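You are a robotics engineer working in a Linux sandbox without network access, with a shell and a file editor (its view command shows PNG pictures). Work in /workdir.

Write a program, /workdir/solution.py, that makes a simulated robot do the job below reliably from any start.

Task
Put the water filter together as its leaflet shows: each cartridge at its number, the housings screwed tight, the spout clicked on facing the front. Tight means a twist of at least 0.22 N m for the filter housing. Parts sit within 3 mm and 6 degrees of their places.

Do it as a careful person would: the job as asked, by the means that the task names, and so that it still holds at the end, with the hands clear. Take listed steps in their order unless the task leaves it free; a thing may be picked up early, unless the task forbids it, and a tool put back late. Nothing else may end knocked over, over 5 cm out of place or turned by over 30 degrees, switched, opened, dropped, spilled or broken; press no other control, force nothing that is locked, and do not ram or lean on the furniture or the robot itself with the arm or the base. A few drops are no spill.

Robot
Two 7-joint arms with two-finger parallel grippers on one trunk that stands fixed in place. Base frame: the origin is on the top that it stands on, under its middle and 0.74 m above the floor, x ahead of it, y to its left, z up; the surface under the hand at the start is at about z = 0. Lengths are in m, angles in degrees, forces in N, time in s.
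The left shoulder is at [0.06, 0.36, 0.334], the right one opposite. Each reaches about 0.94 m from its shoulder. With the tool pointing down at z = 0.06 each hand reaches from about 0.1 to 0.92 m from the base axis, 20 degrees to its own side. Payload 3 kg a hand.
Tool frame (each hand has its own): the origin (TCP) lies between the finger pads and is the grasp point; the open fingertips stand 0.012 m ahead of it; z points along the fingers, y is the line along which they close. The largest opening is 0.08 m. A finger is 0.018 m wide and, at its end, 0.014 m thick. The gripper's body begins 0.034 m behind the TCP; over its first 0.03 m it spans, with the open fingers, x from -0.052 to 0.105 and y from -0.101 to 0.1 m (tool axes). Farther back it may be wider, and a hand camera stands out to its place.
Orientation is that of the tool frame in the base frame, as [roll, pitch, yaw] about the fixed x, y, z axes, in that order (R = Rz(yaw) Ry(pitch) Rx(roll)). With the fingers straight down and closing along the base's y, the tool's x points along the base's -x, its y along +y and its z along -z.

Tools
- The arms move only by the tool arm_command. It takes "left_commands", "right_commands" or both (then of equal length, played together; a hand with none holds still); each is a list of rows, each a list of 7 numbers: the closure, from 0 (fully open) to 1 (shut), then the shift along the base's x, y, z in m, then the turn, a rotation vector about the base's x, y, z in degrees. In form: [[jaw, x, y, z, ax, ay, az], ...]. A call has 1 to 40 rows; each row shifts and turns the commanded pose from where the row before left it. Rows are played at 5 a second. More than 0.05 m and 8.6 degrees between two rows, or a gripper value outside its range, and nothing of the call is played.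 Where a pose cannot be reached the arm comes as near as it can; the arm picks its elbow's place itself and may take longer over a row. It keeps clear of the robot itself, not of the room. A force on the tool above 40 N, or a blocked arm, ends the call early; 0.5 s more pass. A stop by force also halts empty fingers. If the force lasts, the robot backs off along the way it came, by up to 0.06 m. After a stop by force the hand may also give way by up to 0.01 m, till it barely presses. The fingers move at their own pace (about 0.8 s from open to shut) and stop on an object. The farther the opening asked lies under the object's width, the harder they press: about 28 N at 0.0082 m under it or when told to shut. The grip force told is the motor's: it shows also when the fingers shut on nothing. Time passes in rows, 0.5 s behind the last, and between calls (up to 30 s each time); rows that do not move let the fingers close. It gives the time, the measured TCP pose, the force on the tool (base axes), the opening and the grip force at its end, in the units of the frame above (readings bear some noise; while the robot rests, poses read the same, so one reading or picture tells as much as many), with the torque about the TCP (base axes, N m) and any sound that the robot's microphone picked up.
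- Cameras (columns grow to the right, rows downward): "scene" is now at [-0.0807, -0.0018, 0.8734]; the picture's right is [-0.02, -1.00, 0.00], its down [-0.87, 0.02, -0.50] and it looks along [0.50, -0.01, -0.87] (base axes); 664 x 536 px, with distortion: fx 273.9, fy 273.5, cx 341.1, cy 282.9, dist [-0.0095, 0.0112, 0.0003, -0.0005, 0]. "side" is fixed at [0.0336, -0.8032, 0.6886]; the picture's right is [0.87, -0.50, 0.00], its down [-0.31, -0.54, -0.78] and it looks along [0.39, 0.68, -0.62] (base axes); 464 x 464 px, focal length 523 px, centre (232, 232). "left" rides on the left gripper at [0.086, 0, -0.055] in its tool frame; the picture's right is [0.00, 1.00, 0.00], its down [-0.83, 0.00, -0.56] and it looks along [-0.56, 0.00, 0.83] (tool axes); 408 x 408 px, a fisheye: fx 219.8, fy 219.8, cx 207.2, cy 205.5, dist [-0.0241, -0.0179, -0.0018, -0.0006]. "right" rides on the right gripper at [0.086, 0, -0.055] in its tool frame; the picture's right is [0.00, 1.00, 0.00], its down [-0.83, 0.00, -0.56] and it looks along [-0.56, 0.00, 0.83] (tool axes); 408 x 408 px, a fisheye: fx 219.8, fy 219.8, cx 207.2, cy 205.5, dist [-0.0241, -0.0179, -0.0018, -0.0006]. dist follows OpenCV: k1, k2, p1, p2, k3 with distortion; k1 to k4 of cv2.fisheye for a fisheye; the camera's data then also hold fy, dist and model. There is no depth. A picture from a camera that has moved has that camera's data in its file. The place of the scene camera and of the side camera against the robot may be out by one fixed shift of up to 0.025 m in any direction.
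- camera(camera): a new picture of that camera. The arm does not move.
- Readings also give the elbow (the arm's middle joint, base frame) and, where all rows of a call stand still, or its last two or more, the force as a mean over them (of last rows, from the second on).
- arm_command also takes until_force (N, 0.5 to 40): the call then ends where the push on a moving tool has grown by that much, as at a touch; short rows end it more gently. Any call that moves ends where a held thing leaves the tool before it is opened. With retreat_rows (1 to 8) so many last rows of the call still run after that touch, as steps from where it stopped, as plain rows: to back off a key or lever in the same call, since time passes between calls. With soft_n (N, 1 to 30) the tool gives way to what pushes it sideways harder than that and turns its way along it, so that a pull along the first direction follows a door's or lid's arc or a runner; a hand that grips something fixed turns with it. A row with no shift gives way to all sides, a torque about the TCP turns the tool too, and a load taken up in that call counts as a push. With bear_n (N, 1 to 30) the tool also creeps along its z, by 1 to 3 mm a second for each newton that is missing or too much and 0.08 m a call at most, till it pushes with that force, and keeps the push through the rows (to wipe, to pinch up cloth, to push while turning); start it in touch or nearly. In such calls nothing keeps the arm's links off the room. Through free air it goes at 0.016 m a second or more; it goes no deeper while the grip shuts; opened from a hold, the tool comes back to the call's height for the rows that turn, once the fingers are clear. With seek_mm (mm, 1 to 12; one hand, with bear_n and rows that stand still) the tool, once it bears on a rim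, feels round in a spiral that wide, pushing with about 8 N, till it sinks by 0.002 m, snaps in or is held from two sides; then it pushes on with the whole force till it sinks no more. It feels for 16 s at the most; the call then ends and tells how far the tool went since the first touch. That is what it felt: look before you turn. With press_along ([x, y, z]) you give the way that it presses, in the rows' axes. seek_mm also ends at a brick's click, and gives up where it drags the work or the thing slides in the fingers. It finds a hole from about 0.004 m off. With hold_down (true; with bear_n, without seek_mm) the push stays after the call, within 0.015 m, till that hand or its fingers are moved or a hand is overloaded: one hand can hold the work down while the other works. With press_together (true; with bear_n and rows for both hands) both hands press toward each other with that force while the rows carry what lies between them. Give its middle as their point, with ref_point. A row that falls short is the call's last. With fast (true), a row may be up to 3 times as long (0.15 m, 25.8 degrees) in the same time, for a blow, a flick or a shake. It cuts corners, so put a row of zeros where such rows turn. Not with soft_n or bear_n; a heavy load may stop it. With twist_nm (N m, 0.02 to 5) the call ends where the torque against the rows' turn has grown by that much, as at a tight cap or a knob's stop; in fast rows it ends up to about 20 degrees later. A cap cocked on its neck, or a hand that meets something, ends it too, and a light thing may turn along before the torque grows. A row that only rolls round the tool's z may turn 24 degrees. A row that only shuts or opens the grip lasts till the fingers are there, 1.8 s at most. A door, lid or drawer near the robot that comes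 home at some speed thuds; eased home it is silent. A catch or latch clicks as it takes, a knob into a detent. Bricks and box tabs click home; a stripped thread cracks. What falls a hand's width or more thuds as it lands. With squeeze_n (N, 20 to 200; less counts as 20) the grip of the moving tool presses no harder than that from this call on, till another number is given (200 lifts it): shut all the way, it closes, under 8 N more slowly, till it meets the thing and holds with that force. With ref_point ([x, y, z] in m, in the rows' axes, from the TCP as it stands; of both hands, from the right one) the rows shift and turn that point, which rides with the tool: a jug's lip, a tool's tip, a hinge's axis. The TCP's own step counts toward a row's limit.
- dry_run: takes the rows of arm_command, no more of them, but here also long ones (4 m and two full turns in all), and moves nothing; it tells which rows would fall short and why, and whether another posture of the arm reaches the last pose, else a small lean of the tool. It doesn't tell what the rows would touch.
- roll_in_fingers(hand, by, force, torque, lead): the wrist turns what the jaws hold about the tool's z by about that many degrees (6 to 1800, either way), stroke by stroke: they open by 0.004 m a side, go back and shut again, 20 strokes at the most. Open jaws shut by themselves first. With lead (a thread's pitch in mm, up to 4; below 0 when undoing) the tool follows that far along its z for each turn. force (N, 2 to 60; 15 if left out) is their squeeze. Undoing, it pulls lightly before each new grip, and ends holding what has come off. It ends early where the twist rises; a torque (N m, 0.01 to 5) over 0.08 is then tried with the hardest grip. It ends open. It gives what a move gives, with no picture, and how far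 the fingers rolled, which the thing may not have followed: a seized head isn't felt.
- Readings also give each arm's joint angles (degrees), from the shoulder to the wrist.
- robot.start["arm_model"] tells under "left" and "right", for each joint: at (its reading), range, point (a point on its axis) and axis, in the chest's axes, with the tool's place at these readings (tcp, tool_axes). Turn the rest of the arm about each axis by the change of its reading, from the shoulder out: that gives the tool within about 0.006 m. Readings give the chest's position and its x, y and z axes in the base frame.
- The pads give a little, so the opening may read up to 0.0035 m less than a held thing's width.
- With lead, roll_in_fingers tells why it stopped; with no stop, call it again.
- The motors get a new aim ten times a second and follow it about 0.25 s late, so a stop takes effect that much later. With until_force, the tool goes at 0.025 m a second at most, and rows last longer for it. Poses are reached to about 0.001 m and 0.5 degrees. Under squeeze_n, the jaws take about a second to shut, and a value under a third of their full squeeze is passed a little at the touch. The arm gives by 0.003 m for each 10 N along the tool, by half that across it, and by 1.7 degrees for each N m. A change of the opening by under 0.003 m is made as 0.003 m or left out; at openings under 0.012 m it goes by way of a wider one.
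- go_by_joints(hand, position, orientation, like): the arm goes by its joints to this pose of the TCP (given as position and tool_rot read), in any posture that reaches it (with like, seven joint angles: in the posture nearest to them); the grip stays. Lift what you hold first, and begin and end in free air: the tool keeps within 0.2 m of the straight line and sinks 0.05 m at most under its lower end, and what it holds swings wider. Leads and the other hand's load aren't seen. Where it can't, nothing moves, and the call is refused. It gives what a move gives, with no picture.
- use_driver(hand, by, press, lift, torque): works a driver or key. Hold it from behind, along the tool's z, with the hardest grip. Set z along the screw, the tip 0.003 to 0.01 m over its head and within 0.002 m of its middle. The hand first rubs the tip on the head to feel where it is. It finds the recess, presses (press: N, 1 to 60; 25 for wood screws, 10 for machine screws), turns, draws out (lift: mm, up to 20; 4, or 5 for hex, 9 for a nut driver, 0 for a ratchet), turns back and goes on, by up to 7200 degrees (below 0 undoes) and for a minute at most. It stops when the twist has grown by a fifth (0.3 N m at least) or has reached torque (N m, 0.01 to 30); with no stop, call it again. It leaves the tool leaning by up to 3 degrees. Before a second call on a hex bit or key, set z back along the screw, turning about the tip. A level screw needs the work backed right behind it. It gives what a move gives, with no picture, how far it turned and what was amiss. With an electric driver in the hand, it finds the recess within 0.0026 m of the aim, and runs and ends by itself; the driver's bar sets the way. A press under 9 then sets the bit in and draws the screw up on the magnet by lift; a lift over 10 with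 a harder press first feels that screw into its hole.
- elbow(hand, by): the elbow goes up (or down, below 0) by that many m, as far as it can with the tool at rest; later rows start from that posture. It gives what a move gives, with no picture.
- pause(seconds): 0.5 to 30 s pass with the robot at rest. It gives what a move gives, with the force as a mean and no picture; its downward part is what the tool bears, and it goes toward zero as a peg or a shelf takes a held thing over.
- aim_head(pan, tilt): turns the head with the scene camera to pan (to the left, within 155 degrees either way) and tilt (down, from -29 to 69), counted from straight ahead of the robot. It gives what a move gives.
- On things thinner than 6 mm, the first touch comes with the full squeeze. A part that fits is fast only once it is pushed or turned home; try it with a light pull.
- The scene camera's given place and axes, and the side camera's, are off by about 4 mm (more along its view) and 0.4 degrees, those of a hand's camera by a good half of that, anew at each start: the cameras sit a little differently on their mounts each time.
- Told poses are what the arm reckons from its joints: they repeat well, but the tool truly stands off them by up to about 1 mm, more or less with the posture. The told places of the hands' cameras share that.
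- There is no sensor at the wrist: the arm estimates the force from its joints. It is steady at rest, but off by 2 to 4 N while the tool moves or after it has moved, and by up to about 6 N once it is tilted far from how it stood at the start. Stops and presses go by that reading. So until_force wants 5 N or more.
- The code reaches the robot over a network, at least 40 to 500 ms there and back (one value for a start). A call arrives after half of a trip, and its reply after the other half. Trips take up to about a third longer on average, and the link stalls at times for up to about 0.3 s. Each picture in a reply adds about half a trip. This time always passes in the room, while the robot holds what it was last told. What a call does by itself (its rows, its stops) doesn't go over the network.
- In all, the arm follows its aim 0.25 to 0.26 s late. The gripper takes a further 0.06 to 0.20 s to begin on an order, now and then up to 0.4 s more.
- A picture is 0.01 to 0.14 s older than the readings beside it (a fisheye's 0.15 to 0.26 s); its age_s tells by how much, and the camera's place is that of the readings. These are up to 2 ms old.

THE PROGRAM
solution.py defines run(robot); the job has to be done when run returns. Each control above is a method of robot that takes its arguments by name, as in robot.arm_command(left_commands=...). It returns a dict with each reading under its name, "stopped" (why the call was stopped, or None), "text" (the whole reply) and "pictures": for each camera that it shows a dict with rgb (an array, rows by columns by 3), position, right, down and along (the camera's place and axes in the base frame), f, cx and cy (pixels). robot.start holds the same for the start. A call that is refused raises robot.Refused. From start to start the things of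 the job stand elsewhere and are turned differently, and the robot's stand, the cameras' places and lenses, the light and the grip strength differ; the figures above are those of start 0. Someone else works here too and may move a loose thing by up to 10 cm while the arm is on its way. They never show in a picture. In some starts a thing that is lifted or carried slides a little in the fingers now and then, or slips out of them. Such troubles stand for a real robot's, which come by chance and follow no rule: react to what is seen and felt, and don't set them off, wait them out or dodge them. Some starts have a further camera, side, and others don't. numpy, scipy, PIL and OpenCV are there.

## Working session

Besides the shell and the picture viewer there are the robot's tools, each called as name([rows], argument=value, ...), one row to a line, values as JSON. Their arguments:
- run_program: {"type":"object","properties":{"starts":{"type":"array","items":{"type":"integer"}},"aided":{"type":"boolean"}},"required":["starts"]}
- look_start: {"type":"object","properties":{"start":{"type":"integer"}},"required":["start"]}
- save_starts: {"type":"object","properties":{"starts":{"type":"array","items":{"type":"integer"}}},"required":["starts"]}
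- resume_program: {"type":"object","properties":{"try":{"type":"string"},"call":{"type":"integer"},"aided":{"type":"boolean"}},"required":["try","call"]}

Start 0 reads:
time_s: 0.0
left_position: [0.5758, 0.2124, 0.3002]
left_tool_rot: [-180.0, 0.0, -180.0]
left_ft_force: [0.0, 0.0, 0.0]
left_moment: [0.0, 0.0, 0.0]
left_finger_gap: 0.0801
left_grip_force: 0.1
left_joint angles: [11.1, 0.0, 4.9, 123.4, 0.0, 56.6, 16.0]
left_elbow: [0.1391, 0.3372, 0.6502]
right_position: [0.5654, -0.2149, 0.2555]
right_tool_rot: [-180.0, 0.0, -180.0]
right_ft_force: [0.0, 0.0, 0.0]
right_moment: [0.0, 0.0, 0.0]
right_finger_gap: 0.0801
right_grip_force: 0.0
right_joint angles: [11.0, 1.6, 5.1, 128.6, -0.2, 49.8, 16.2]
right_elbow: [0.1482, -0.3349, 0.648]
chest position: [-0.0001, 0.0001, 0.3339]
chest axes: [[1.0, 0.0, 0.0], [0.0, 1.0, 0.0], [0.0, 0.0, 1.0]]
head pan, tilt: [-1.3, 60.3]
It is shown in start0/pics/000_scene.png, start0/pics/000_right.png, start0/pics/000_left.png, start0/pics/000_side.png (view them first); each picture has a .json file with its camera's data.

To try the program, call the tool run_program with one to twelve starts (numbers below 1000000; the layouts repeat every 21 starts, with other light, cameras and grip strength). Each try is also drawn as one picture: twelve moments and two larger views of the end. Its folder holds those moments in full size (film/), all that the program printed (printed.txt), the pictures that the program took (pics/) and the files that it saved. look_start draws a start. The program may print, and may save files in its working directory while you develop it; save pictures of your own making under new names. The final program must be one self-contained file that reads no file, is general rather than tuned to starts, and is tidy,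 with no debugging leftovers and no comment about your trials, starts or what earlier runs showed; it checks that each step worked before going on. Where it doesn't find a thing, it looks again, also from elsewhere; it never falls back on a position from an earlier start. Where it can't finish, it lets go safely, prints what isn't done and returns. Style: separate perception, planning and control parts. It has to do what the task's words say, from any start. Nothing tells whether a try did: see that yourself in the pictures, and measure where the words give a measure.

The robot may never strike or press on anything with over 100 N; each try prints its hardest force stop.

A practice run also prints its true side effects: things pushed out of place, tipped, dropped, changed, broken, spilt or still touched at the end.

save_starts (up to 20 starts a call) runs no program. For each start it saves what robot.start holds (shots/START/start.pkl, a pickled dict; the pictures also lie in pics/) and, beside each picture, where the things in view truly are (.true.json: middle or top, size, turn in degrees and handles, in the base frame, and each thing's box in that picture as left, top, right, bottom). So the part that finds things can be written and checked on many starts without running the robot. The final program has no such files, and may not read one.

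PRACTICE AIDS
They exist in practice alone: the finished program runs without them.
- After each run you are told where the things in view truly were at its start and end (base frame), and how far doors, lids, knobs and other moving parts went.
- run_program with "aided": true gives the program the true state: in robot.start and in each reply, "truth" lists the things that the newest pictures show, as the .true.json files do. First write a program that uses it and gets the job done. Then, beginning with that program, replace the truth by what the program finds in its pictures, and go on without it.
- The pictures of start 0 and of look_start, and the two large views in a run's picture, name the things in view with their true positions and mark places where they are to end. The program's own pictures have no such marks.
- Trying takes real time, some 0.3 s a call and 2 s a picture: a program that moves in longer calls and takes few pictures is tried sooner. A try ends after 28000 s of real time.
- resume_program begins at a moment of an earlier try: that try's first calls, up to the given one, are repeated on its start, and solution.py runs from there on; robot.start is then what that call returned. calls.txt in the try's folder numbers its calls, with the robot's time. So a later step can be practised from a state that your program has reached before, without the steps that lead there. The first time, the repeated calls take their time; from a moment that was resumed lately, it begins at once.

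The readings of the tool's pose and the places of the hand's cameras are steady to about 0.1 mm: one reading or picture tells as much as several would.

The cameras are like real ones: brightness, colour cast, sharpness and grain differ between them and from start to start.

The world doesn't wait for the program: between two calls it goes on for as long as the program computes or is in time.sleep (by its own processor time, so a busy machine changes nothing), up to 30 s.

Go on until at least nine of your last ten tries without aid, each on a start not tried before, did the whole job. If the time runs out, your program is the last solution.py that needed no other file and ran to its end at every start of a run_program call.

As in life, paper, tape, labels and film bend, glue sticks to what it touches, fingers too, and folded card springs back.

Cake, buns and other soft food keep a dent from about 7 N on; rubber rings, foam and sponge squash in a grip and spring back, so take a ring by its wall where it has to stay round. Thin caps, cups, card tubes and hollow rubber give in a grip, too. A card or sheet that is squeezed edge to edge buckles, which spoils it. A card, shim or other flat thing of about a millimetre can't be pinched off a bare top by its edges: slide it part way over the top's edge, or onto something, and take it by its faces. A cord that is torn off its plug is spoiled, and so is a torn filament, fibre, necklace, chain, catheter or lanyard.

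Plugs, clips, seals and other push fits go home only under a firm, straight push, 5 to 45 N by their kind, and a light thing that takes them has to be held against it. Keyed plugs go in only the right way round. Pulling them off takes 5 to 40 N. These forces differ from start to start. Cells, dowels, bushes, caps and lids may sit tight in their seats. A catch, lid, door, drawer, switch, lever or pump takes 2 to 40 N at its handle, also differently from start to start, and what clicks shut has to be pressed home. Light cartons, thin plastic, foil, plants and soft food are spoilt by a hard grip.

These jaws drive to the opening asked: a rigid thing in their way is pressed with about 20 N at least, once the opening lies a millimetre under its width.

```bash
cd /workdir; ls -laR . | head -60; cat start0/pics/*.json; nproc; free -g; python3 -V
```

```text
.:
total 16
drwxr-xr-x  4 agent agent 4096 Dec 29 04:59 .
drwxr-xr-x 22 root  root  4096 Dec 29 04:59 ..
drwxr-xr-x  2 agent agent 4096 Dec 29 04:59 pics
drwxr-xr-x  3 agent agent 4096 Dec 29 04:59 start0

./pics:
total 8
drwxr-xr-x 2 agent agent 4096 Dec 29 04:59 .
drwxr-xr-x 4 agent agent 4096 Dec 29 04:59 ..

./start0:
total 12
drwxr-xr-x 3 agent agent 4096 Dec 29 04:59 .
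drwxr-xr-x 4 agent agent 4096 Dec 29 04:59 ..
drwxr-xr-x 2 agent agent 4096 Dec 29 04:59 pics

./start0/pics:
total 1356
drwxr-xr-x 2 agent agent   4096 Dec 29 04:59 .
drwxr-xr-x 3 agent agent   4096 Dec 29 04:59 ..
-rw-r--r-- 1 agent agent    274 Jan  1  1970 000_left.json
-rw-r--r-- 1 agent agent 244071 Jan  1  1970 000_left.png
-rw-r--r-- 1 agent agent    276 Jan  1  1970 000_right.json
-rw-r--r-- 1 agent agent 248057 Jan  1  1970 000_right.png
-rw-r--r-- 1 agent agent    280 Jan  1  1970 000_scene.json
-rw-r--r-- 1 agent agent 545768 Jan  1  1970 000_scene.png
-rw-r--r-- 1 agent agent    198 Jan  1  1970 000_side.json
-rw-r--r-- 1 agent agent 318025 Jan  1  1970 000_side.png
{"position": [0.4898, 0.2126, 0.3546], "right": [0.0003, 1.0, -0.001], "down": [0.8278, 0.0004, 0.5609], "along": [0.5609, -0.0009, -0.8279], "f": 219.8, "cx": 207.2, "cy": 205.5, "fy": 219.8, "dist": [-0.0241, -0.0179, -0.0018, -0.0006], "model": "fisheye", "age_s": 0.256}{"position": [0.4801, -0.2149, 0.3108], "right": [0.0003, 1.0, -0.0014], "down": [0.8276, 0.0006, 0.5613], "along": [0.5613, -0.0013, -0.8276], "f": 219.8, "cx": 207.2, "cy": 205.5, "fy": 219.8, "dist": [-0.0241, -0.0179, -0.0018, -0.0006], "model": "fisheye", "age_s": 0.211}{"position": [-0.0807, -0.0018, 0.8734], "right": [-0.0221, -0.9998, 0.0], "down": [-0.8684, 0.0192, -0.4954], "along": [0.4953, -0.0109, -0.8687], "f": 273.9, "cx": 341.1, "cy": 282.9, "fy": 273.5, "dist": [-0.0095, 0.0112, 0.0003, -0.0005, 0], "model": "radial", "age_s": 0.048}{"position": [0.0336, -0.8032, 0.6886], "right": [0.8667, -0.4988, 0.0], "down": [-0.3112, -0.5408, -0.7814], "along": [0.3898, 0.6773, -0.624], "f": 522.6, "cx": 232.0, "cy": 232.0, "age_s": 0.091}2
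               total        used        free      shared  buff/cache   available
Mem:               3           0           3           0           0           3
Swap:              0           0           0
Python 3.13.15
```

View /workdir/start0/pics/000_scene.png

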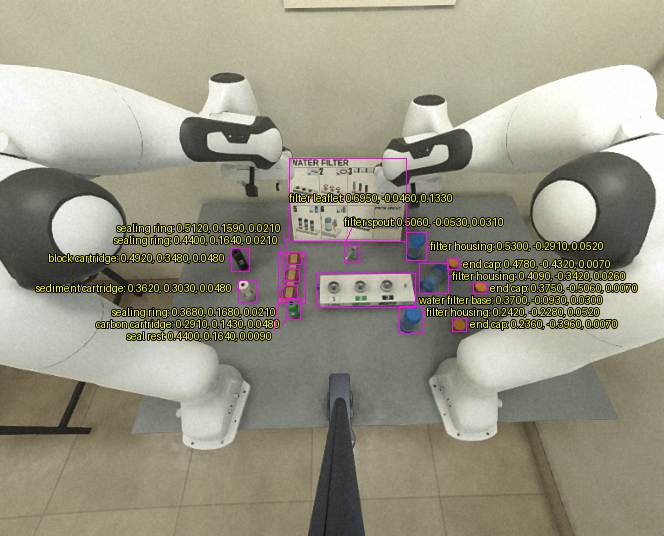

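View /workdir/start0/pics/000_right.png

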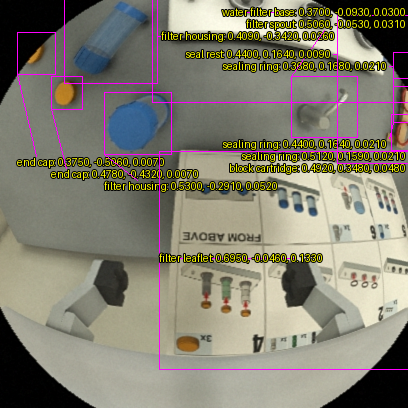

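View /workdir/start0/pics/000_left.png

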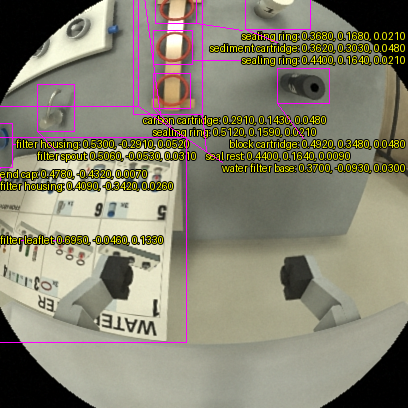

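View /workdir/start0/pics/000_side.png

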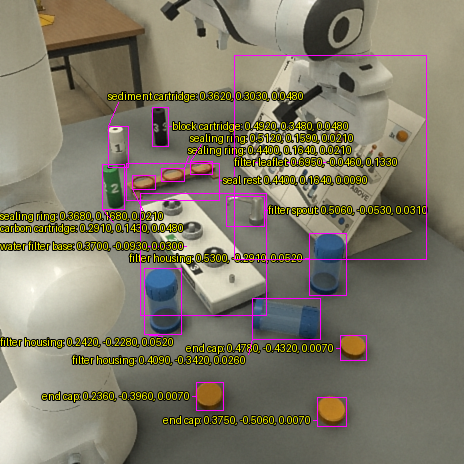

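save_starts(starts=[0,1,2,3,4,5,6,7,8,9,10,11,12,13,14,15,16,17,18,19])

```text
shots/0: start.pkl, pics/000_scene.true.json, pics/000_right.true.json, pics/000_left.true.json, pics/000_side.true.json
shots/1: start.pkl, pics/000_scene.true.json, pics/000_right.true.json, pics/000_left.true.json, pics/000_side.true.json
shots/2: start.pkl, pics/000_scene.true.json, pics/000_right.true.json, pics/000_left.true.json, pics/000_side.true.json
shots/3: start.pkl, pics/000_scene.true.json, pics/000_right.true.json, pics/000_left.true.json, pics/000_side.true.json
shots/4: start.pkl, pics/000_scene.true.json, pics/000_right.true.json, pics/000_left.true.json, pics/000_side.true.json
shots/5: start.pkl, pics/000_scene.true.json, pics/000_right.true.json, pics/000_left.true.json, pics/000_side.true.json
shots/6: start.pkl, pics/000_scene.true.json, pics/000_right.true.json, pics/000_left.true.json, pics/000_side.true.json
shots/7: start.pkl, pics/000_scene.true.json, pics/000_right.true.json, pics/000_left.true.json, pics/000_side.true.json
shots/8: start.pkl, pics/000_scene.true.json, pics/000_right.true.json, pics/000_left.true.json, pics/000_side.true.json
shots/9: start.pkl, pics/000_scene.true.json, pics/000_right.true.json, pics/000_left.true.json, pics/000_side.true.json
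shots/10: start.pkl, pics/000_scene.true.json, pics/000_right.true.json, pics/000_left.true.json, pics/000_side.true.json
shots/11: start.pkl, pics/000_scene.true.json, pics/000_right.true.json, pics/000_left.true.json, pics/000_side.true.json
shots/12: start.pkl, pics/000_scene.true.json, pics/000_right.true.json, pics/000_left.true.json, pics/000_side.true.json
shots/13: start.pkl, pics/000_scene.true.json, pics/000_right.true.json, pics/000_left.true.json, pics/000_side.true.json
shots/14: start.pkl, pics/000_scene.true.json, pics/000_right.true.json, pics/000_left.true.json, pics/000_side.true.json
shots/15: start.pkl, pics/000_scene.true.json, pics/000_right.true.json, pics/000_left.true.json, pics/000_side.true.json
shots/16: start.pkl, pics/000_scene.true.json, pics/000_right.true.json, pics/000_left.true.json, pics/000_side.true.json
shots/17: start.pkl, pics/000_scene.true.json, pics/000_right.true.json, pics/000_left.true.json, pics/000_side.true.json
shots/18: start.pkl, pics/000_scene.true.json, pics/000_right.true.json, pics/000_left.true.json, pics/000_side.true.json
shots/19: start.pkl, pics/000_scene.true.json, pics/000_right.true.json, pics/000_left.true.json, pics/000_side.true.json
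```

save_starts(starts=[20,21,22,23])

```text
shots/20: start.pkl, pics/000_scene.true.json, pics/000_right.true.json, pics/000_left.true.json, pics/000_side.true.json
shots/21: start.pkl, pics/000_scene.true.json, pics/000_right.true.json, pics/000_left.true.json, pics/000_side.true.json
shots/22: start.pkl, pics/000_scene.true.json, pics/000_right.true.json, pics/000_left.true.json, pics/000_side.true.json
shots/23: start.pkl, pics/000_scene.true.json, pics/000_right.true.json, pics/000_left.true.json, pics/000_side.true.json
```

```bash
cd /workdir; ls -la shots/0 shots/0/pics; cat shots/0/pics/000_scene.true.json; echo; python3 -c "
import pickle
d=pickle.load(open('shots/0/start.pkl','rb'))
for k,v in d.items():
    if k=='pictures':
        for c,p in v.items(): print(c,{a:(b if a!='rgb' else b.shape) for a,b in p.items()})
    else: print(k,':',v)
"; pip list 2>/dev/null
```

```text
shots/0:
total 2668
drwxr-xr-x  3 agent agent    4096 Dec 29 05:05 .
drwxr-xr-x 26 agent agent    4096 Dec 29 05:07 ..
drwxr-xr-x  2 agent agent    4096 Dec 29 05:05 pics
-rw-r--r--  1 agent agent 2717773 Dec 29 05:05 start.pkl

shots/0/pics:
total 1344
drwxr-xr-x 2 agent agent   4096 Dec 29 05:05 .
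drwxr-xr-x 3 agent agent   4096 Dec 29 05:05 ..
-rw-r--r-- 1 agent agent    274 Jan  1  1970 000_left.json
-rw-r--r-- 1 agent agent 232055 Jan  1  1970 000_left.png
-rw-r--r-- 1 agent agent   2687 Jan  1  1970 000_left.true.json
-rw-r--r-- 1 agent agent    276 Jan  1  1970 000_right.json
-rw-r--r-- 1 agent agent 238763 Jan  1  1970 000_right.png
-rw-r--r-- 1 agent agent   2656 Jan  1  1970 000_right.true.json
-rw-r--r-- 1 agent agent    280 Jan  1  1970 000_scene.json
-rw-r--r-- 1 agent agent 556764 Jan  1  1970 000_scene.png
-rw-r--r-- 1 agent agent   2788 Jan  1  1970 000_scene.true.json
-rw-r--r-- 1 agent agent    198 Jan  1  1970 000_side.json
-rw-r--r-- 1 agent agent 302598 Jan  1  1970 000_side.png
-rw-r--r-- 1 agent agent   2787 Jan  1  1970 000_side.true.json
{"time_s": 0.0, "things": [{"name": "sealing ring", "centre": [0.368, 0.168, 0.021], "size": [0.052, 0.052, 0.005], "yaw": -93.0, "tilt": 0, "foot_top_z": [0.018, 0.023], "box": [282, 285, 297, 299]}, {"name": "sediment cartridge", "centre": [0.362, 0.303, 0.048], "size": [0.034, 0.034, 0.095], "yaw": -61.0, "tilt": 0, "foot_top_z": [0.0, 0.095], "box": [238, 280, 256, 302]}, {"name": "end cap", "centre": [0.375, -0.506, 0.007], "size": [0.04, 0.04, 0.014], "yaw": 13.0, "tilt": 0, "foot_top_z": [0.0, 0.014], "box": [473, 282, 486, 293]}, {"name": "sealing ring", "centre": [0.44, 0.164, 0.021], "size": [0.052, 0.052, 0.005], "yaw": -93.0, "tilt": 0, "foot_top_z": [0.018, 0.023], "box": [284, 269, 299, 281]}, {"name": "carbon cartridge", "centre": [0.291, 0.143, 0.048], "size": [0.034, 0.034, 0.095], "yaw": -48.0, "tilt": 0, "foot_top_z": [0.0, 0.095], "box": [286, 298, 300, 319]}, {"name": "end cap", "centre": [0.478, -0.432, 0.007], "size": [0.04, 0.04, 0.014], "yaw": 24.0, "tilt": 0, "foot_top_z": [0.0, 0.014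], "box": [447, 258, 459, 269]}, {"name": "sealing ring", "centre": [0.512, 0.159, 0.021], "size": [0.052, 0.052, 0.005], "yaw": -93.0, "tilt": 0, "foot_top_z": [0.018, 0.023], "box": [287, 252, 301, 264]}, {"name": "block cartridge", "centre": [0.492, 0.348, 0.048], "size": [0.034, 0.034, 0.095], "yaw": 77.0, "tilt": 0, "foot_top_z": [0.0, 0.095], "box": [231, 248, 249, 271]}, {"name": "end cap", "centre": [0.236, -0.396, 0.007], "size": [0.04, 0.04, 0.014], "yaw": -145.0, "tilt": 0, "foot_top_z": [0.0, 0.014], "box": [452, 318, 466, 331]}, {"name": "filter housing", "centre": [0.242, -0.228, 0.052], "size": [0.053, 0.053, 0.104], "yaw": -92.0, "tilt": 0, "foot_top_z": [0.0, 0.104], "box": [399, 306, 422, 333]}, {"name": "filter housing", "centre": [0.409, -0.342, 0.026], "size": [0.053, 0.053, 0.104], "yaw": -133.0, "tilt": 90, "foot_top_z": [-0.004, 0.056], "box": [419, 263, 448, 293]}, {"name": "filter housing", "centre": [0.53, -0.291, 0.052], "size": [0.053, 0.053, 0.104], "yaw": -93.0, "tilt": 0, "foot_top_z": [0.0, 0.104], "box": [406, 232, 426, 260]}, {"name": "filter spout", "centre": [0.506, -0.053, 0.031], "size": [0.03, 0.079, 0.063], "yaw": -126.0, "tilt": 0, "foot_top_z": [0.0, 0.063], "box": [344, 245, 358, 263]}, {"name": "filter leaflet", "centre": [0.695, -0.046, 0.133], "size": [0.42, 0.193, 0.265], "yaw": -92.0, "tilt": 0, "foot_top_z": [0.0, 0.265], "box": [289, 158, 406, 241]}, {"name": "seal rest", "centre": [0.44, 0.164, 0.009], "size": [0.07, 0.21, 0.018], "yaw": -93.0, "tilt": 0, "foot_top_z": [0.0, 0.018], "box": [278, 252, 305, 303]}, {"name": "water filter base", "centre": [0.37, -0.093, 0.03], "size": [0.334, 0.11, 0.06], "yaw": -90.0, "tilt": 0, "foot_top_z": [0.0, 0.06], "box": [316, 273, 415, 307]}]}
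stopped : None
text : time_s: 0.0
left_position: [0.5758, 0.2124, 0.3002]
left_tool_rot: [-180.0, 0.0, -180.0]
left_ft_force: [0.0, 0.0, 0.0]
left_moment: [0.0, 0.0, 0.0]
left_finger_gap: 0.0801
left_grip_force: 0.1
left_joint angles: [11.1, 0.0, 4.9, 123.4, 0.0, 56.6, 16.0]
left_elbow: [0.1391, 0.3372, 0.6502]
right_position: [0.5654, -0.2149, 0.2555]
right_tool_rot: [-180.0, 0.0, -180.0]
right_ft_force: [0.0, 0.0, 0.0]
right_moment: [0.0, 0.0, 0.0]
right_finger_gap: 0.0801
right_grip_force: 0.0
right_joint angles: [11.0, 1.6, 5.1, 128.6, -0.2, 49.8, 16.2]
right_elbow: [0.1482, -0.3349, 0.648]
chest position: [-0.0001, 0.0001, 0.3339]
chest axes: [[1.0, 0.0, 0.0], [0.0, 1.0, 0.0], [0.0, 0.0, 1.0]]
head pan, tilt: [-1.3, 60.3]
time_s : 0.0
left_position : [0.5758, 0.2124, 0.3002]
left_tool_rot : [-180.0, 0.0, -180.0]
left_ft_force : [0.0, 0.0, 0.0]
left_moment : [0.0, 0.0, 0.0]
left_finger_gap : 0.0801
left_grip_force : 0.1
left_joint angles : [11.1, 0.0, 4.9, 123.4, 0.0, 56.6, 16.0]
left_elbow : [0.1391, 0.3372, 0.6502]
right_position : [0.5654, -0.2149, 0.2555]
right_tool_rot : [-180.0, 0.0, -180.0]
right_ft_force : [0.0, 0.0, 0.0]
right_moment : [0.0, 0.0, 0.0]
right_finger_gap : 0.0801
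right_grip_force : 0.0
right_joint angles : [11.0, 1.6, 5.1, 128.6, -0.2, 49.8, 16.2]
right_elbow : [0.1482, -0.3349, 0.648]
chest position : [-0.0001, 0.0001, 0.3339]
chest axes : [[1.0, 0.0, 0.0], [0.0, 1.0, 0.0], [0.0, 0.0, 1.0]]
head pan, tilt : [-1.3, 60.3]
scene {'position': array([-0.0807, -0.0018,  0.8734]), 'right': array([-0.0221, -0.9998,  0.    ]), 'down': array([-0.8684,  0.0192, -0.4954]), 'along': array([ 0.4953, -0.0109, -0.8687]), 'f': 273.9, 'cx': 341.1, 'cy': 282.9, 'fy': 273.5, 'dist': array([-0.0095,  0.0112,  0.0003, -0.0005,  0.    ]), 'model': 'radial', 'age_s': 0.048, 'rgb': (536, 664, 3)}
right {'position': array([ 0.4801, -0.2149,  0.3108]), 'right': array([ 3.0e-04,  1.0e+00, -1.4e-03]), 'down': array([8.276e-01, 6.000e-04, 5.613e-01]), 'along': array([ 0.5613, -0.0013, -0.8276]), 'f': 219.8, 'cx': 207.2, 'cy': 205.5, 'fy': 219.8, 'dist': array([-0.0241, -0.0179, -0.0018, -0.0006]), 'model': 'fisheye', 'age_s': 0.211, 'rgb': (408, 408, 3)}
left {'position': array([0.4898, 0.2126, 0.3546]), 'right': array([ 3.e-04,  1.e+00, -1.e-03]), 'down': array([8.278e-01, 4.000e-04, 5.609e-01]), 'along': array([ 0.5609, -0.0009, -0.8279]), 'f': 219.8, 'cx': 207.2, 'cy': 205.5, 'fy': 219.8, 'dist': array([-0.0241, -0.0179, -0.0018, -0.0006]), 'model': 'fisheye', 'age_s': 0.256, 'rgb': (408, 408, 3)}
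side {'position': array([ 0.0336, -0.8032,  0.6886]), 'right': array([ 0.8667, -0.4988,  0.    ]), 'down': array([-0.3112, -0.5408, -0.7814]), 'along': array([ 0.3898,  0.6773, -0.624 ]), 'f': 522.6, 'cx': 232.0, 'cy': 232.0, 'age_s': 0.091, 'rgb': (464, 464, 3)}
arm_model : {'left': {'at': [11.09, 0.02, 4.86, 123.4, 0.0, 56.6, 15.95], 'range': [[-164.0, 164.0], [-99.0, 99.0], [-164.0, 164.0], [6.0, 174.0], [-164.0, 164.0], [-33.0, 179.0], [-209.0, 119.0]], 'point': [[0.06, 0.36, 0.0], [0.06, 0.36, 0.0], [0.0601, 0.36, 0.316], [0.1394, 0.3373, 0.316], [0.4913, 0.2367, 0.1734], [0.4913, 0.2367, 0.1734], [0.5759, 0.2125, 0.0664]], 'axis': [[0.0, 0.0, -1.0], [0.1923, 0.9813, 0.0], [-0.0003, 0.0001, -1.0], [0.2748, 0.9615, 0.0], [-0.8026, 0.2294, 0.5507], [0.2749, 0.9615, 0.0], [0.0002, -0.0001, 1.0]], 'slides': [False, False, False, False, False, False, False], 'tcp': [0.5759, 0.2126, -0.0336], 'tool_axes': [[-1.0, 0.0001, 0.0002], [0.0001, 1.0, 0.0001], [-0.0002, 0.0001, -1.0]]}, 'right': {'at': [10.97, 1.64, 5.07, 128.61, -0.2, 49.76, 16.17], 'range': [[-164.0, 164.0], [-99.0, 99.0], [-164.0, 164.0], [6.0, 174.0], [-164.0, 164.0], [-33.0, 179.0], [-209.0, 119.0]], 'point': [[0.06, -0.36, 0.0], [0.06, -0.36, 0.0], [0.0689, -0.3583, 0.3159], [0.1481, -0.3355, 0.3136], [0.4809, -0.2393, 0.1285], [0.4809, -0.2393, 0.1285], [0.5655, -0.2148, 0.0215]], 'axis': [[0.0, 0.0, 1.0], [-0.1903, 0.9817, 0.0], [0.0281, 0.0054, 0.9996], [-0.2763, 0.9611, 0.0025], [0.7332, 0.2125, -0.646], [-0.2784, 0.9605, -0.0002], [0.0001, -0.0001, -1.0]], 'slides': [False, False, False, False, False, False, False], 'tcp': [0.5655, -0.2149, -0.0785], 'tool_axes': [[-1.0, 0.0, -0.0001], [0.0, 1.0, -0.0001], [0.0001, -0.0001, -1.0]]}}
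```

```bash
cd /workdir; python3 -c "
import json,pickle,numpy as np
for s in range(24):
    d=pickle.load(open(f'shots/{s}/start.pkl','rb'))
    t=json.load(open(f'shots/{s}/pics/000_scene.true.json'))['things']
    print('START',s,list(d['pictures']),d['left_position'],d['right_position'],d['chest position'],d['head pan, tilt'],d['pictures']['scene']['position'],d['pictures']['scene']['f'],d['pictures']['scene']['rgb'].shape,d['pictures']['left']['f'],d['pictures']['left']['rgb'].shape)
    for x in sorted(t,key=lambda x:x['name']):
        print('   ',x['name'],x['centre'],x['size'],x['yaw'],x['tilt'],x['foot_top_z'], {k:v for k,v in x.items() if k not in ('name','centre','size','yaw','tilt','foot_top_z','box')} or '')
" > truth_all.txt; grep START truth_all.txt; head -120 truth_all.txt; python3 -c "
import numpy,scipy,cv2,PIL; print(numpy.__version__,scipy.__version__,cv2.__version__,PIL.__version__)"; which gcc g++ cc; python3 -c "import matplotlib"; python3 -c "import torch"; python3 -c "import sklearn"
```

```text
START 0 ['scene', 'right', 'left', 'side'] [0.5758, 0.2124, 0.3002] [0.5654, -0.2149, 0.2555] [-0.0001, 0.0001, 0.3339] [-1.3, 60.3] [-0.0807 -0.0018  0.8734] 273.9 (536, 664, 3) 219.8 (408, 408, 3)
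START 1 ['scene', 'right', 'left', 'side'] [0.4383, 0.53, 0.3616] [0.5939, 0.0286, 0.255] [-0.0, -0.0, 0.3339] [14.4, 63.8] [-0.0886  0.0183  0.8687] 271.7 (536, 664, 3) 219.8 (408, 408, 3)
START 2 ['scene', 'right', 'left', 'side'] [0.454, 0.3446, 0.3005] [0.6381, -0.1503, 0.2709] [-0.0001, 0.0001, 0.3339] [9.4, 61.7] [-0.0839  0.0127  0.8715] 279.0 (536, 664, 3) 219.8 (408, 408, 3)
START 3 ['scene', 'right', 'left', 'side'] [0.5816, 0.3071, 0.2593] [0.6489, -0.2194, 0.252] [0.0, 0.0001, 0.3339] [5.8, 65.4] [-0.0893  0.0071  0.8667] 279.9 (536, 664, 3) 219.8 (408, 408, 3)
START 4 ['scene', 'right', 'left', 'side'] [0.6028, 0.3474, 0.313] [0.6068, -0.1267, 0.3391] [-0.0001, -0.0, 0.3339] [2.3, 64.0] [-0.0866  0.003   0.8685] 290.2 (536, 664, 3) 219.8 (408, 408, 3)
START 5 ['scene', 'right', 'left', 'side'] [0.6176, 0.2889, 0.2806] [0.6333, -0.2462, 0.3358] [-0.0001, -0.0, 0.334] [-0.7, 61.7] [-0.0829 -0.001   0.8715] 284.0 (536, 664, 3) 219.8 (408, 408, 3)
START 6 ['scene', 'right', 'left', 'side'] [0.4989, 0.2867, 0.3564] [0.4773, -0.0868, 0.2645] [-0.0002, -0.0, 0.334] [-3.5, 60.4] [-0.0811 -0.0048  0.8733] 286.4 (536, 664, 3) 219.8 (408, 408, 3)
START 7 ['scene', 'right', 'left', 'side'] [0.4506, 0.4836, 0.3612] [0.5744, -0.0347, 0.284] [-0.0001, 0.0, 0.3337] [8.2, 66.6] [-0.0915  0.0099  0.8653] 313.3 (536, 664, 3) 219.8 (408, 408, 3)
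START 8 ['scene', 'right', 'left', 'side'] [0.6103, 0.2413, 0.299] [0.477, -0.2281, 0.3258] [-0.0, -0.0, 0.334] [3.1, 65.6] [-0.0894  0.0038  0.8664] 318.5 (536, 664, 3) 219.8 (408, 408, 3)
START 9 ['scene', 'right', 'left', 'side'] [0.5237, 0.4063, 0.3521] [0.5452, -0.1391, 0.3104] [0.0, -0.0001, 0.3342] [3.9, 62.3] [-0.084   0.0052  0.8707] 294.8 (536, 664, 3) 219.8 (408, 408, 3)
START 10 ['scene', 'right', 'left', 'side'] [0.4869, 0.426, 0.3397] [0.5562, -0.0573, 0.3121] [-0.0001, -0.0, 0.3341] [6.2, 63.5] [-0.0863  0.008   0.8691] 313.3 (536, 664, 3) 219.8 (408, 408, 3)
START 11 ['scene', 'right', 'left', 'side'] [0.4749, 0.3782, 0.2939] [0.5491, -0.1076, 0.3151] [-0.0, -0.0002, 0.334] [2.4, 63.8] [-0.0863  0.003   0.8688] 277.6 (536, 664, 3) 219.8 (408, 408, 3)
START 12 ['scene', 'right', 'left', 'side'] [0.5276, 0.4157, 0.2658] [0.5162, -0.1586, 0.3402] [-0.0, -0.0001, 0.3339] [-2.7, 61.8] [-0.0832 -0.0036  0.8714] 282.5 (536, 664, 3) 219.8 (408, 408, 3)
START 13 ['scene', 'right', 'left', 'side'] [0.5429, 0.3948, 0.2764] [0.5831, -0.073, 0.2561] [0.0001, -0.0, 0.3339] [9.3, 65.3] [-0.0896  0.0114  0.8669] 330.5 (536, 664, 3) 219.8 (408, 408, 3)
START 14 ['scene', 'right', 'left', 'side'] [0.5122, 0.326, 0.2608] [0.5573, -0.0486, 0.2645] [0.0001, -0.0, 0.3339] [0.7, 60.3] [-0.0807  0.001   0.8734] 302.2 (536, 664, 3) 219.8 (408, 408, 3)
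START 15 ['scene', 'right', 'left', 'side'] [0.5401, 0.416, 0.3463] [0.5326, -0.0339, 0.3087] [0.0001, 0.0, 0.334] [1.5, 66.0] [-0.0899  0.0018  0.8659] 263.6 (536, 664, 3) 219.8 (408, 408, 3)
START 16 ['scene', 'right', 'left', 'side'] [0.6104, 0.2045, 0.3151] [0.6399, -0.2454, 0.3155] [0.0, 0.0001, 0.3339] [-1.3, 59.9] [-0.08   -0.0018  0.874 ] 267.1 (536, 664, 3) 219.8 (408, 408, 3)
START 17 ['scene', 'right', 'left', 'side'] [0.4828, 0.3682, 0.3594] [0.585, -0.0709, 0.3147] [0.0, 0.0001, 0.3339] [-1.2, 65.3] [-0.0888 -0.0015  0.8668] 302.6 (536, 664, 3) 219.8 (408, 408, 3)
START 18 ['scene', 'right', 'left', 'side'] [0.5517, 0.3004, 0.32] [0.547, -0.09, 0.2711] [0.0002, 0.0001, 0.3341] [-4.0, 60.5] [-0.0813 -0.0055  0.8731] 261.3 (536, 664, 3) 219.8 (408, 408, 3)
START 19 ['scene', 'right', 'left', 'side'] [0.4562, 0.4832, 0.3617] [0.5406, 0.0172, 0.2566] [-0.0, -0.0001, 0.3342] [1.1, 63.7] [-0.0861  0.0013  0.8689] 297.1 (536, 664, 3) 219.8 (408, 408, 3)
START 20 ['scene', 'right', 'left', 'side'] [0.5177, 0.3029, 0.3142] [0.5861, -0.0797, 0.2705] [-0.0002, 0.0001, 0.3339] [-4.9, 61.2] [-0.0824 -0.0067  0.8722] 261.9 (536, 664, 3) 219.8 (408, 408, 3)
START 21 ['scene', 'right', 'left', 'side'] [0.5353, 0.2941, 0.2812] [0.5137, -0.2033, 0.3478] [0.0, 0.0001, 0.334] [-7.9, 59.0] [-0.0795 -0.0112  0.8752] 278.0 (536, 664, 3) 219.8 (408, 408, 3)
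START 22 ['scene', 'right', 'left', 'side'] [0.4569, 0.5118, 0.3611] [0.5085, 0.077, 0.2881] [-0.0002, 0.0, 0.3338] [10.9, 63.2] [-0.0867  0.0141  0.8695] 281.0 (536, 664, 3) 219.8 (408, 408, 3)
START 23 ['scene', 'right', 'left', 'side'] [0.5677, 0.3527, 0.2691] [0.6671, -0.1566, 0.2831] [0.0001, -0.0001, 0.334] [-3.1, 66.2] [-0.0903 -0.0037  0.8658] 301.6 (536, 664, 3) 219.8 (408, 408, 3)
START 0 ['scene', 'right', 'left', 'side'] [0.5758, 0.2124, 0.3002] [0.5654, -0.2149, 0.2555] [-0.0001, 0.0001, 0.3339] [-1.3, 60.3] [-0.0807 -0.0018  0.8734] 273.9 (536, 664, 3) 219.8 (408, 408, 3)
    block cartridge [0.492, 0.348, 0.048] [0.034, 0.034, 0.095] 77.0 0 [0.0, 0.095] 
    carbon cartridge [0.291, 0.143, 0.048] [0.034, 0.034, 0.095] -48.0 0 [0.0, 0.095] 
    end cap [0.375, -0.506, 0.007] [0.04, 0.04, 0.014] 13.0 0 [0.0, 0.014] 
    end cap [0.478, -0.432, 0.007] [0.04, 0.04, 0.014] 24.0 0 [0.0, 0.014] 
    end cap [0.236, -0.396, 0.007] [0.04, 0.04, 0.014] -145.0 0 [0.0, 0.014] 
    filter housing [0.242, -0.228, 0.052] [0.053, 0.053, 0.104] -92.0 0 [0.0, 0.104] 
    filter housing [0.409, -0.342, 0.026] [0.053, 0.053, 0.104] -133.0 90 [-0.004, 0.056] 
    filter housing [0.53, -0.291, 0.052] [0.053, 0.053, 0.104] -93.0 0 [0.0, 0.104] 
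    filter leaflet [0.695, -0.046, 0.133] [0.42, 0.193, 0.265] -92.0 0 [0.0, 0.265] 
    filter spout [0.506, -0.053, 0.031] [0.03, 0.079, 0.063] -126.0 0 [0.0, 0.063] 
    seal rest [0.44, 0.164, 0.009] [0.07, 0.21, 0.018] -93.0 0 [0.0, 0.018] 
    sealing ring [0.368, 0.168, 0.021] [0.052, 0.052, 0.005] -93.0 0 [0.018, 0.023] 
    sealing ring [0.44, 0.164, 0.021] [0.052, 0.052, 0.005] -93.0 0 [0.018, 0.023] 
    sealing ring [0.512, 0.159, 0.021] [0.052, 0.052, 0.005] -93.0 0 [0.018, 0.023] 
    sediment cartridge [0.362, 0.303, 0.048] [0.034, 0.034, 0.095] -61.0 0 [0.0, 0.095] 
    water filter base [0.37, -0.093, 0.03] [0.334, 0.11, 0.06] -90.0 0 [0.0, 0.06] 
START 1 ['scene', 'right', 'left', 'side'] [0.4383, 0.53, 0.3616] [0.5939, 0.0286, 0.255] [-0.0, -0.0, 0.3339] [14.4, 63.8] [-0.0886  0.0183  0.8687] 271.7 (536, 664, 3) 219.8 (408, 408, 3)
    block cartridge [0.328, 0.419, 0.048] [0.034, 0.034, 0.095] -41.0 0 [0.0, 0.095] 
    carbon cartridge [0.221, 0.409, 0.048] [0.034, 0.034, 0.095] -56.0 0 [0.0, 0.095] 
    end cap [0.392, -0.191, 0.007] [0.04, 0.04, 0.014] -169.0 0 [0.0, 0.014] 
    end cap [0.205, -0.322, 0.007] [0.04, 0.04, 0.014] -39.0 0 [0.0, 0.014] 
    end cap [0.532, -0.186, 0.007] [0.04, 0.04, 0.014] 53.0 0 [0.0, 0.014] 
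    filter housing [0.191, -0.11, 0.026] [0.053, 0.053, 0.104] -18.0 90 [0.0, 0.053] 
    filter housing [0.315, -0.122, 0.052] [0.053, 0.053, 0.104] -59.0 0 [0.0, 0.104] 
    filter housing [0.562, -0.051, 0.052] [0.053, 0.053, 0.104] -45.0 0 [0.0, 0.104] 
    filter leaflet [0.638, 0.23, 0.133] [0.42, 0.193, 0.265] -87.0 0 [0.0, 0.265] 
    filter spout [0.452, 0.036, 0.01] [0.03, 0.079, 0.063] -83.0 95 [-0.013, 0.033] 
    seal rest [0.377, 0.334, 0.009] [0.07, 0.21, 0.018] -90.0 0 [0.0, 0.018] 
    sealing ring [0.305, 0.334, 0.021] [0.052, 0.052, 0.005] -90.0 0 [0.018, 0.023] 
    sealing ring [0.377, 0.334, 0.021] [0.052, 0.052, 0.005] -90.0 0 [0.018, 0.023] 
    sealing ring [0.449, 0.333, 0.021] [0.052, 0.052, 0.005] -90.0 0 [0.018, 0.023] 
    sediment cartridge [0.482, 0.476, 0.048] [0.034, 0.034, 0.095] 4.0 0 [0.0, 0.095] 
    water filter base [0.32, 0.107, 0.03] [0.334, 0.11, 0.06] -90.0 0 [0.0, 0.06] 
START 2 ['scene', 'right', 'left', 'side'] [0.454, 0.3446, 0.3005] [0.6381, -0.1503, 0.2709] [-0.0001, 0.0001, 0.3339] [9.4, 61.7] [-0.0839  0.0127  0.8715] 279.0 (536, 664, 3) 219.8 (408, 408, 3)
    block cartridge [0.41, 0.416, 0.048] [0.034, 0.034, 0.095] 170.0 0 [0.0, 0.095] 
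    carbon cartridge [0.253, 0.353, 0.048] [0.034, 0.034, 0.095] 166.0 0 [0.0, 0.095] 
    end cap [0.154, -0.118, 0.007] [0.04, 0.04, 0.014] 43.0 0 [0.0, 0.014] 
    end cap [0.083, -0.119, 0.007] [0.04, 0.04, 0.014] 63.0 0 [0.0, 0.014] 
    end cap [0.263, -0.36, 0.007] [0.04, 0.04, 0.014] 52.0 0 [0.0, 0.014] 
    filter housing [0.241, -0.272, 0.052] [0.053, 0.053, 0.104] -58.0 0 [0.0, 0.104] 
    filter housing [0.341, -0.215, 0.026] [0.053, 0.053, 0.104] 109.0 90 [0.0, 0.053] 
    filter housing [0.439, -0.156, 0.052] [0.053, 0.053, 0.104] -75.0 0 [0.0, 0.104] 
    filter leaflet [0.6, 0.004, 0.133] [0.42, 0.193, 0.265] -90.0 0 [0.0, 0.265] 
    filter spout [0.409, -0.036, 0.01] [0.03, 0.079, 0.063] 145.0 95 [-0.013, 0.033] 
    seal rest [0.256, 0.245, 0.009] [0.07, 0.21, 0.018] -101.0 0 [0.0, 0.018] 
    sealing ring [0.186, 0.259, 0.021] [0.052, 0.052, 0.005] -101.0 0 [0.018, 0.023] 
    sealing ring [0.256, 0.245, 0.021] [0.052, 0.052, 0.005] -101.0 0 [0.018, 0.023] 
    sealing ring [0.327, 0.231, 0.021] [0.052, 0.052, 0.005] -101.0 0 [0.018, 0.023] 
    sediment cartridge [0.474, 0.326, 0.048] [0.034, 0.034, 0.095] 49.0 0 [0.0, 0.095] 
START 3 ['scene', 'right', 'left', 'side'] [0.5816, 0.3071, 0.2593] [0.6489, -0.2194, 0.252] [0.0, 0.0001, 0.3339] [5.8, 65.4] [-0.0893  0.0071  0.8667] 279.9 (536, 664, 3) 219.8 (408, 408, 3)
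    block cartridge [0.288, 0.446, 0.048] [0.034, 0.034, 0.095] -33.0 0 [0.0, 0.095] 
    carbon cartridge [0.302, 0.325, 0.048] [0.034, 0.034, 0.095] -59.0 0 [0.0, 0.095] 
    end cap [0.044, -0.223, 0.007] [0.04, 0.04, 0.014] 152.0 0 [0.0, 0.014] 
    end cap [0.123, -0.11, 0.007] [0.04, 0.04, 0.014] -20.0 0 [0.0, 0.014] 
    end cap [0.4, -0.336, 0.007] [0.04, 0.04, 0.014] -166.0 0 [0.0, 0.014] 
    filter housing [0.227, -0.272, 0.026] [0.053, 0.053, 0.104] 55.0 90 [0.0, 0.053] 
    filter housing [0.346, -0.267, 0.052] [0.053, 0.053, 0.104] -94.0 0 [0.0, 0.104] 
    filter housing [0.448, -0.231, 0.026] [0.053, 0.053, 0.104] -147.0 90 [0.0, 0.053] 
    filter leaflet [0.578, 0.09, 0.133] [0.42, 0.193, 0.265] -86.0 0 [0.0, 0.265] 
    filter spout [0.403, -0.076, 0.031] [0.03, 0.079, 0.063] 172.0 0 [0.0, 0.063] 
    seal rest [0.341, 0.231, 0.009] [0.07, 0.21, 0.018] -93.0 0 [0.0, 0.018] 
    sealing ring [0.269, 0.235, 0.021] [0.052, 0.052, 0.005] -93.0 0 [0.018, 0.023] 
    sealing ring [0.341, 0.231, 0.021] [0.052, 0.052, 0.005] -93.0 0 [0.018, 0.023] 
    sealing ring [0.413, 0.227, 0.021] [0.052, 0.052, 0.005] -93.0 0 [0.018, 0.023] 
    sediment cartridge [0.413, 0.331, 0.048] [0.034, 0.034, 0.095] 11.0 0 [0.0, 0.095] 
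START 4 ['scene', 'right', 'left', 'side'] [0.6028, 0.3474, 0.313] [0.6068, -0.1267, 0.3391] [-0.0001, -0.0, 0.3339] [2.3, 64.0] [-0.0866  0.003   0.8685] 290.2 (536, 664, 3) 219.8 (408, 408, 3)
    block cartridge [0.365, 0.357, 0.048] [0.034, 0.034, 0.095] -131.0 0 [0.0, 0.095] 
    carbon cartridge [0.181, 0.282, 0.048] [0.034, 0.034, 0.095] -48.0 0 [0.0, 0.095] 
    end cap [0.228, -0.319, 0.007] [0.04, 0.04, 0.014] 23.0 0 [0.0, 0.014] 
    end cap [0.539, -0.387, 0.007] [0.04, 0.04, 0.014] -62.0 0 [0.0, 0.014] 
    end cap [0.446, -0.358, 0.007] [0.04, 0.04, 0.014] 153.0 0 [0.0, 0.014] 
    filter housing [0.201, -0.185, 0.052] [0.053, 0.053, 0.104] -113.0 0 [0.0, 0.104] 
    filter housing [0.308, -0.313, 0.052] [0.053, 0.053, 0.104] -47.0 0 [0.0, 0.104] 
    filter housing [0.439, -0.209, 0.026] [0.053, 0.053, 0.104] 94.0 90 [0.0, 0.053] 
    filter leaflet [0.618, 0.085, 0.133] [0.42, 0.193, 0.265] -90.0 0 [0.0, 0.265] 
    filter spout [0.462, -0.002, 0.031] [0.03, 0.079, 0.063] -172.0 0 [0.0, 0.063] 
    seal rest [0.377, 0.195, 0.009] [0.07, 0.21, 0.018] -98.0 0 [0.0, 0.018] 
    sealing ring [0.306, 0.205, 0.021] [0.052, 0.052, 0.005] -98.0 0 [0.018, 0.023] 
    sealing ring [0.377, 0.195, 0.021] [0.052, 0.052, 0.005] -98.0 0 [0.018, 0.023] 
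    sealing ring [0.449, 0.185, 0.021] [0.052, 0.052, 0.005] -98.0 0 [0.018, 0.023] 
    sediment cartridge [0.327, 0.286, 0.048] [0.034, 0.034, 0.095] -117.0 0 [0.0, 0.095] 
    water filter base [0.32, -0.043, 0.03] [0.334, 0.11, 0.06] -90.0 0 [0.0, 0.06] 
START 5 ['scene', 'right', 'left', 'side'] [0.6176, 0.2889, 0.2806] [0.6333, -0.2462, 0.3358] [-0.0001, -0.0, 0.334] [-0.7, 61.7] [-0.0829 -0.001   0.8715] 284.0 (536, 664, 3) 219.8 (408, 408, 3)
    block cartridge [0.332, 0.479, 0.048] [0.034, 0.034, 0.095] 36.0 0 [0.0, 0.095] 
    carbon cartridge [0.236, 0.307, 0.048] [0.034, 0.034, 0.095] 165.0 0 [0.0, 0.095] 
    end cap [0.241, -0.348, 0.007] [0.04, 0.04, 0.014] 11.0 0 [0.0, 0.014] 
    end cap [0.187, -0.227, 0.007] [0.04, 0.04, 0.014] 93.0 0 [0.0, 0.014] 
    end cap [0.218, -0.506, 0.007] [0.04, 0.04, 0.014] 27.0 0 [0.0, 0.014] 
    filter housing [0.299, -0.277, 0.052] [0.053, 0.053, 0.104] -105.0 0 [0.0, 0.104] 
    filter housing [0.387, -0.263, 0.052] [0.053, 0.053, 0.104] -87.0 0 [0.0, 0.104] 
    filter housing [0.518, -0.205, 0.026] [0.053, 0.053, 0.104] 15.0 90 [0.0, 0.053] 
    filter leaflet [0.641, 0.067, 0.133] [0.42, 0.193, 0.265] -91.0 0 [0.0, 0.265] 
    filter spout [0.485, -0.11, 0.031] [0.03, 0.079, 0.063] -143.0 0 [0.0, 0.063] 
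    seal rest [0.399, 0.198, 0.009] [0.07, 0.21, 0.018] -91.0 0 [0.0, 0.018] 
    sealing ring [0.327, 0.199, 0.021] [0.052, 0.052, 0.005] -91.0 0 [0.018, 0.023] 
    sealing ring [0.399, 0.198, 0.021] [0.052, 0.052, 0.005] -91.0 0 [0.018, 0.023] 
    sealing ring [0.471, 0.197, 0.021] [0.052, 0.052, 0.005] -91.0 0 [0.018, 0.023] 
    sediment cartridge [0.413, 0.285, 0.048] [0.034, 0.034, 0.095] -106.0 0 [0.0, 0.095] 
START 6 ['scene', 'right', 'left', 'side'] [0.4989, 0.2867, 0.3564] [0.4773, -0.0868, 0.2645] [-0.0002, -0.0, 0.334] [-3.5, 60.4] [-0.0811 -0.0048  0.8733] 286.4 (536, 664, 3) 219.8 (408, 408, 3)
    block cartridge [0.349, 0.391, 0.048] [0.034, 0.034, 0.095] 83.0 0 [0.0, 0.095] 
    carbon cartridge [0.234, 0.316, 0.048] [0.034, 0.034, 0.095] -31.0 0 [0.0, 0.095] 
    end cap [0.498, -0.352, 0.007] [0.04, 0.04, 0.014] 72.0 0 [0.0, 0.014] 
    end cap [0.635, -0.157, 0.007] [0.04, 0.04, 0.014] -26.0 0 [0.0, 0.014] 
    end cap [0.415, -0.38, 0.007] [0.04, 0.04, 0.014] -49.0 0 [0.0, 0.014] 
    filter housing [0.232, -0.232, 0.052] [0.053, 0.053, 0.104] -115.0 0 [0.0, 0.104] 
    filter housing [0.365, -0.285, 0.052] [0.053, 0.053, 0.104] -80.0 0 [0.0, 0.104] 
    filter housing [0.461, -0.212, 0.026] [0.053, 0.053, 0.104] 92.0 90 [0.0, 0.053] 
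    filter leaflet [0.649, 0.1, 0.133] [0.42, 0.193, 0.265] -93.0 0 [0.0, 0.265] 
    filter spout [0.467, -0.044, 0.01] [0.03, 0.079, 0.063] 158.0 95 [-0.013, 0.033] 
    seal rest [0.42, 0.24, 0.009] [0.07, 0.21, 0.018] -85.0 0 [0.0, 0.018] 
    sealing ring [0.348, 0.234, 0.021] [0.052, 0.052, 0.005] -85.0 0 [0.018, 0.023] 
    sealing ring [0.42, 0.24, 0.021] [0.052, 0.052, 0.005] -85.0 0 [0.018, 0.023] 
    sealing ring [0.492, 0.246, 0.021] [0.052, 0.052, 0.005] -85.0 0 [0.018, 0.023] 
    sediment cartridge [0.427, 0.334, 0.048] [0.034, 0.034, 0.095] -76.0 0 [0.0, 0.095] 
    water filter base [0.32, 0.007, 0.03] [0.334, 0.11, 0.06] -90.0 0 [0.0, 0.06] 
START 7 ['scene', 'right', 'left', 'side'] [0.4506, 0.4836, 0.3612] [0.5744, -0.0347, 0.284] [-0.0001, 0.0, 0.3337] [8.2, 66.6] [-0.0915  0.0099  0.8653] 313.3 (536, 664, 3) 219.8 (408, 408, 3)
    block cartridge [0.214, 0.582, 0.048] [0.034, 0.034, 0.095] -137.0 0 [0.0, 0.095] 
    carbon cartridge [0.185, 0.289, 0.048] [0.034, 0.034, 0.095] -98.0 0 [0.0, 0.095] 
    end cap [0.107, -0.231, 0.007] [0.04, 0.04, 0.014] -65.0 0 [0.0, 0.014] 
2.3.5 1.16.1 4.12.0 12.3.0which: no gcc in (/usr/local/sbin:/usr/local/bin:/usr/sbin:/usr/bin:/sbin:/bin)
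which: no g++ in (/usr/local/sbin:/usr/local/bin:/usr/sbin:/usr/bin:/sbin:/bin)
which: no cc in (/usr/local/sbin:/usr/local/bin:/usr/sbin:/usr/bin:/sbin:/bin)
Traceback (most recent call last):
  File "<string>", line 1, in <module>
    import matplotlib
ModuleNotFoundError: No module named 'matplotlib'
Traceback (most recent call last):
  File "<string>", line 1, in <module>
    import torch
ModuleNotFoundError: No module named 'torch'
Traceback (most recent call last):
  File "<string>", line 1, in <module>
    import sklearn
ModuleNotFoundError: No module named 'sklearn'
```

```bash
cd /workdir; mkdir -p v; python3 -c "
from PIL import Image
im=Image.open('shots/0/pics/000_scene.png').crop((220,140,500,345)).resize((1400,1025),Image.LANCZOS); im.save('v/a.png')
im=Image.open('shots/0/pics/000_side.png').crop((80,80,440,440)).resize((1260,1260),Image.LANCZOS); im.save('v/b.png')
"
```

```text
(no output)
```

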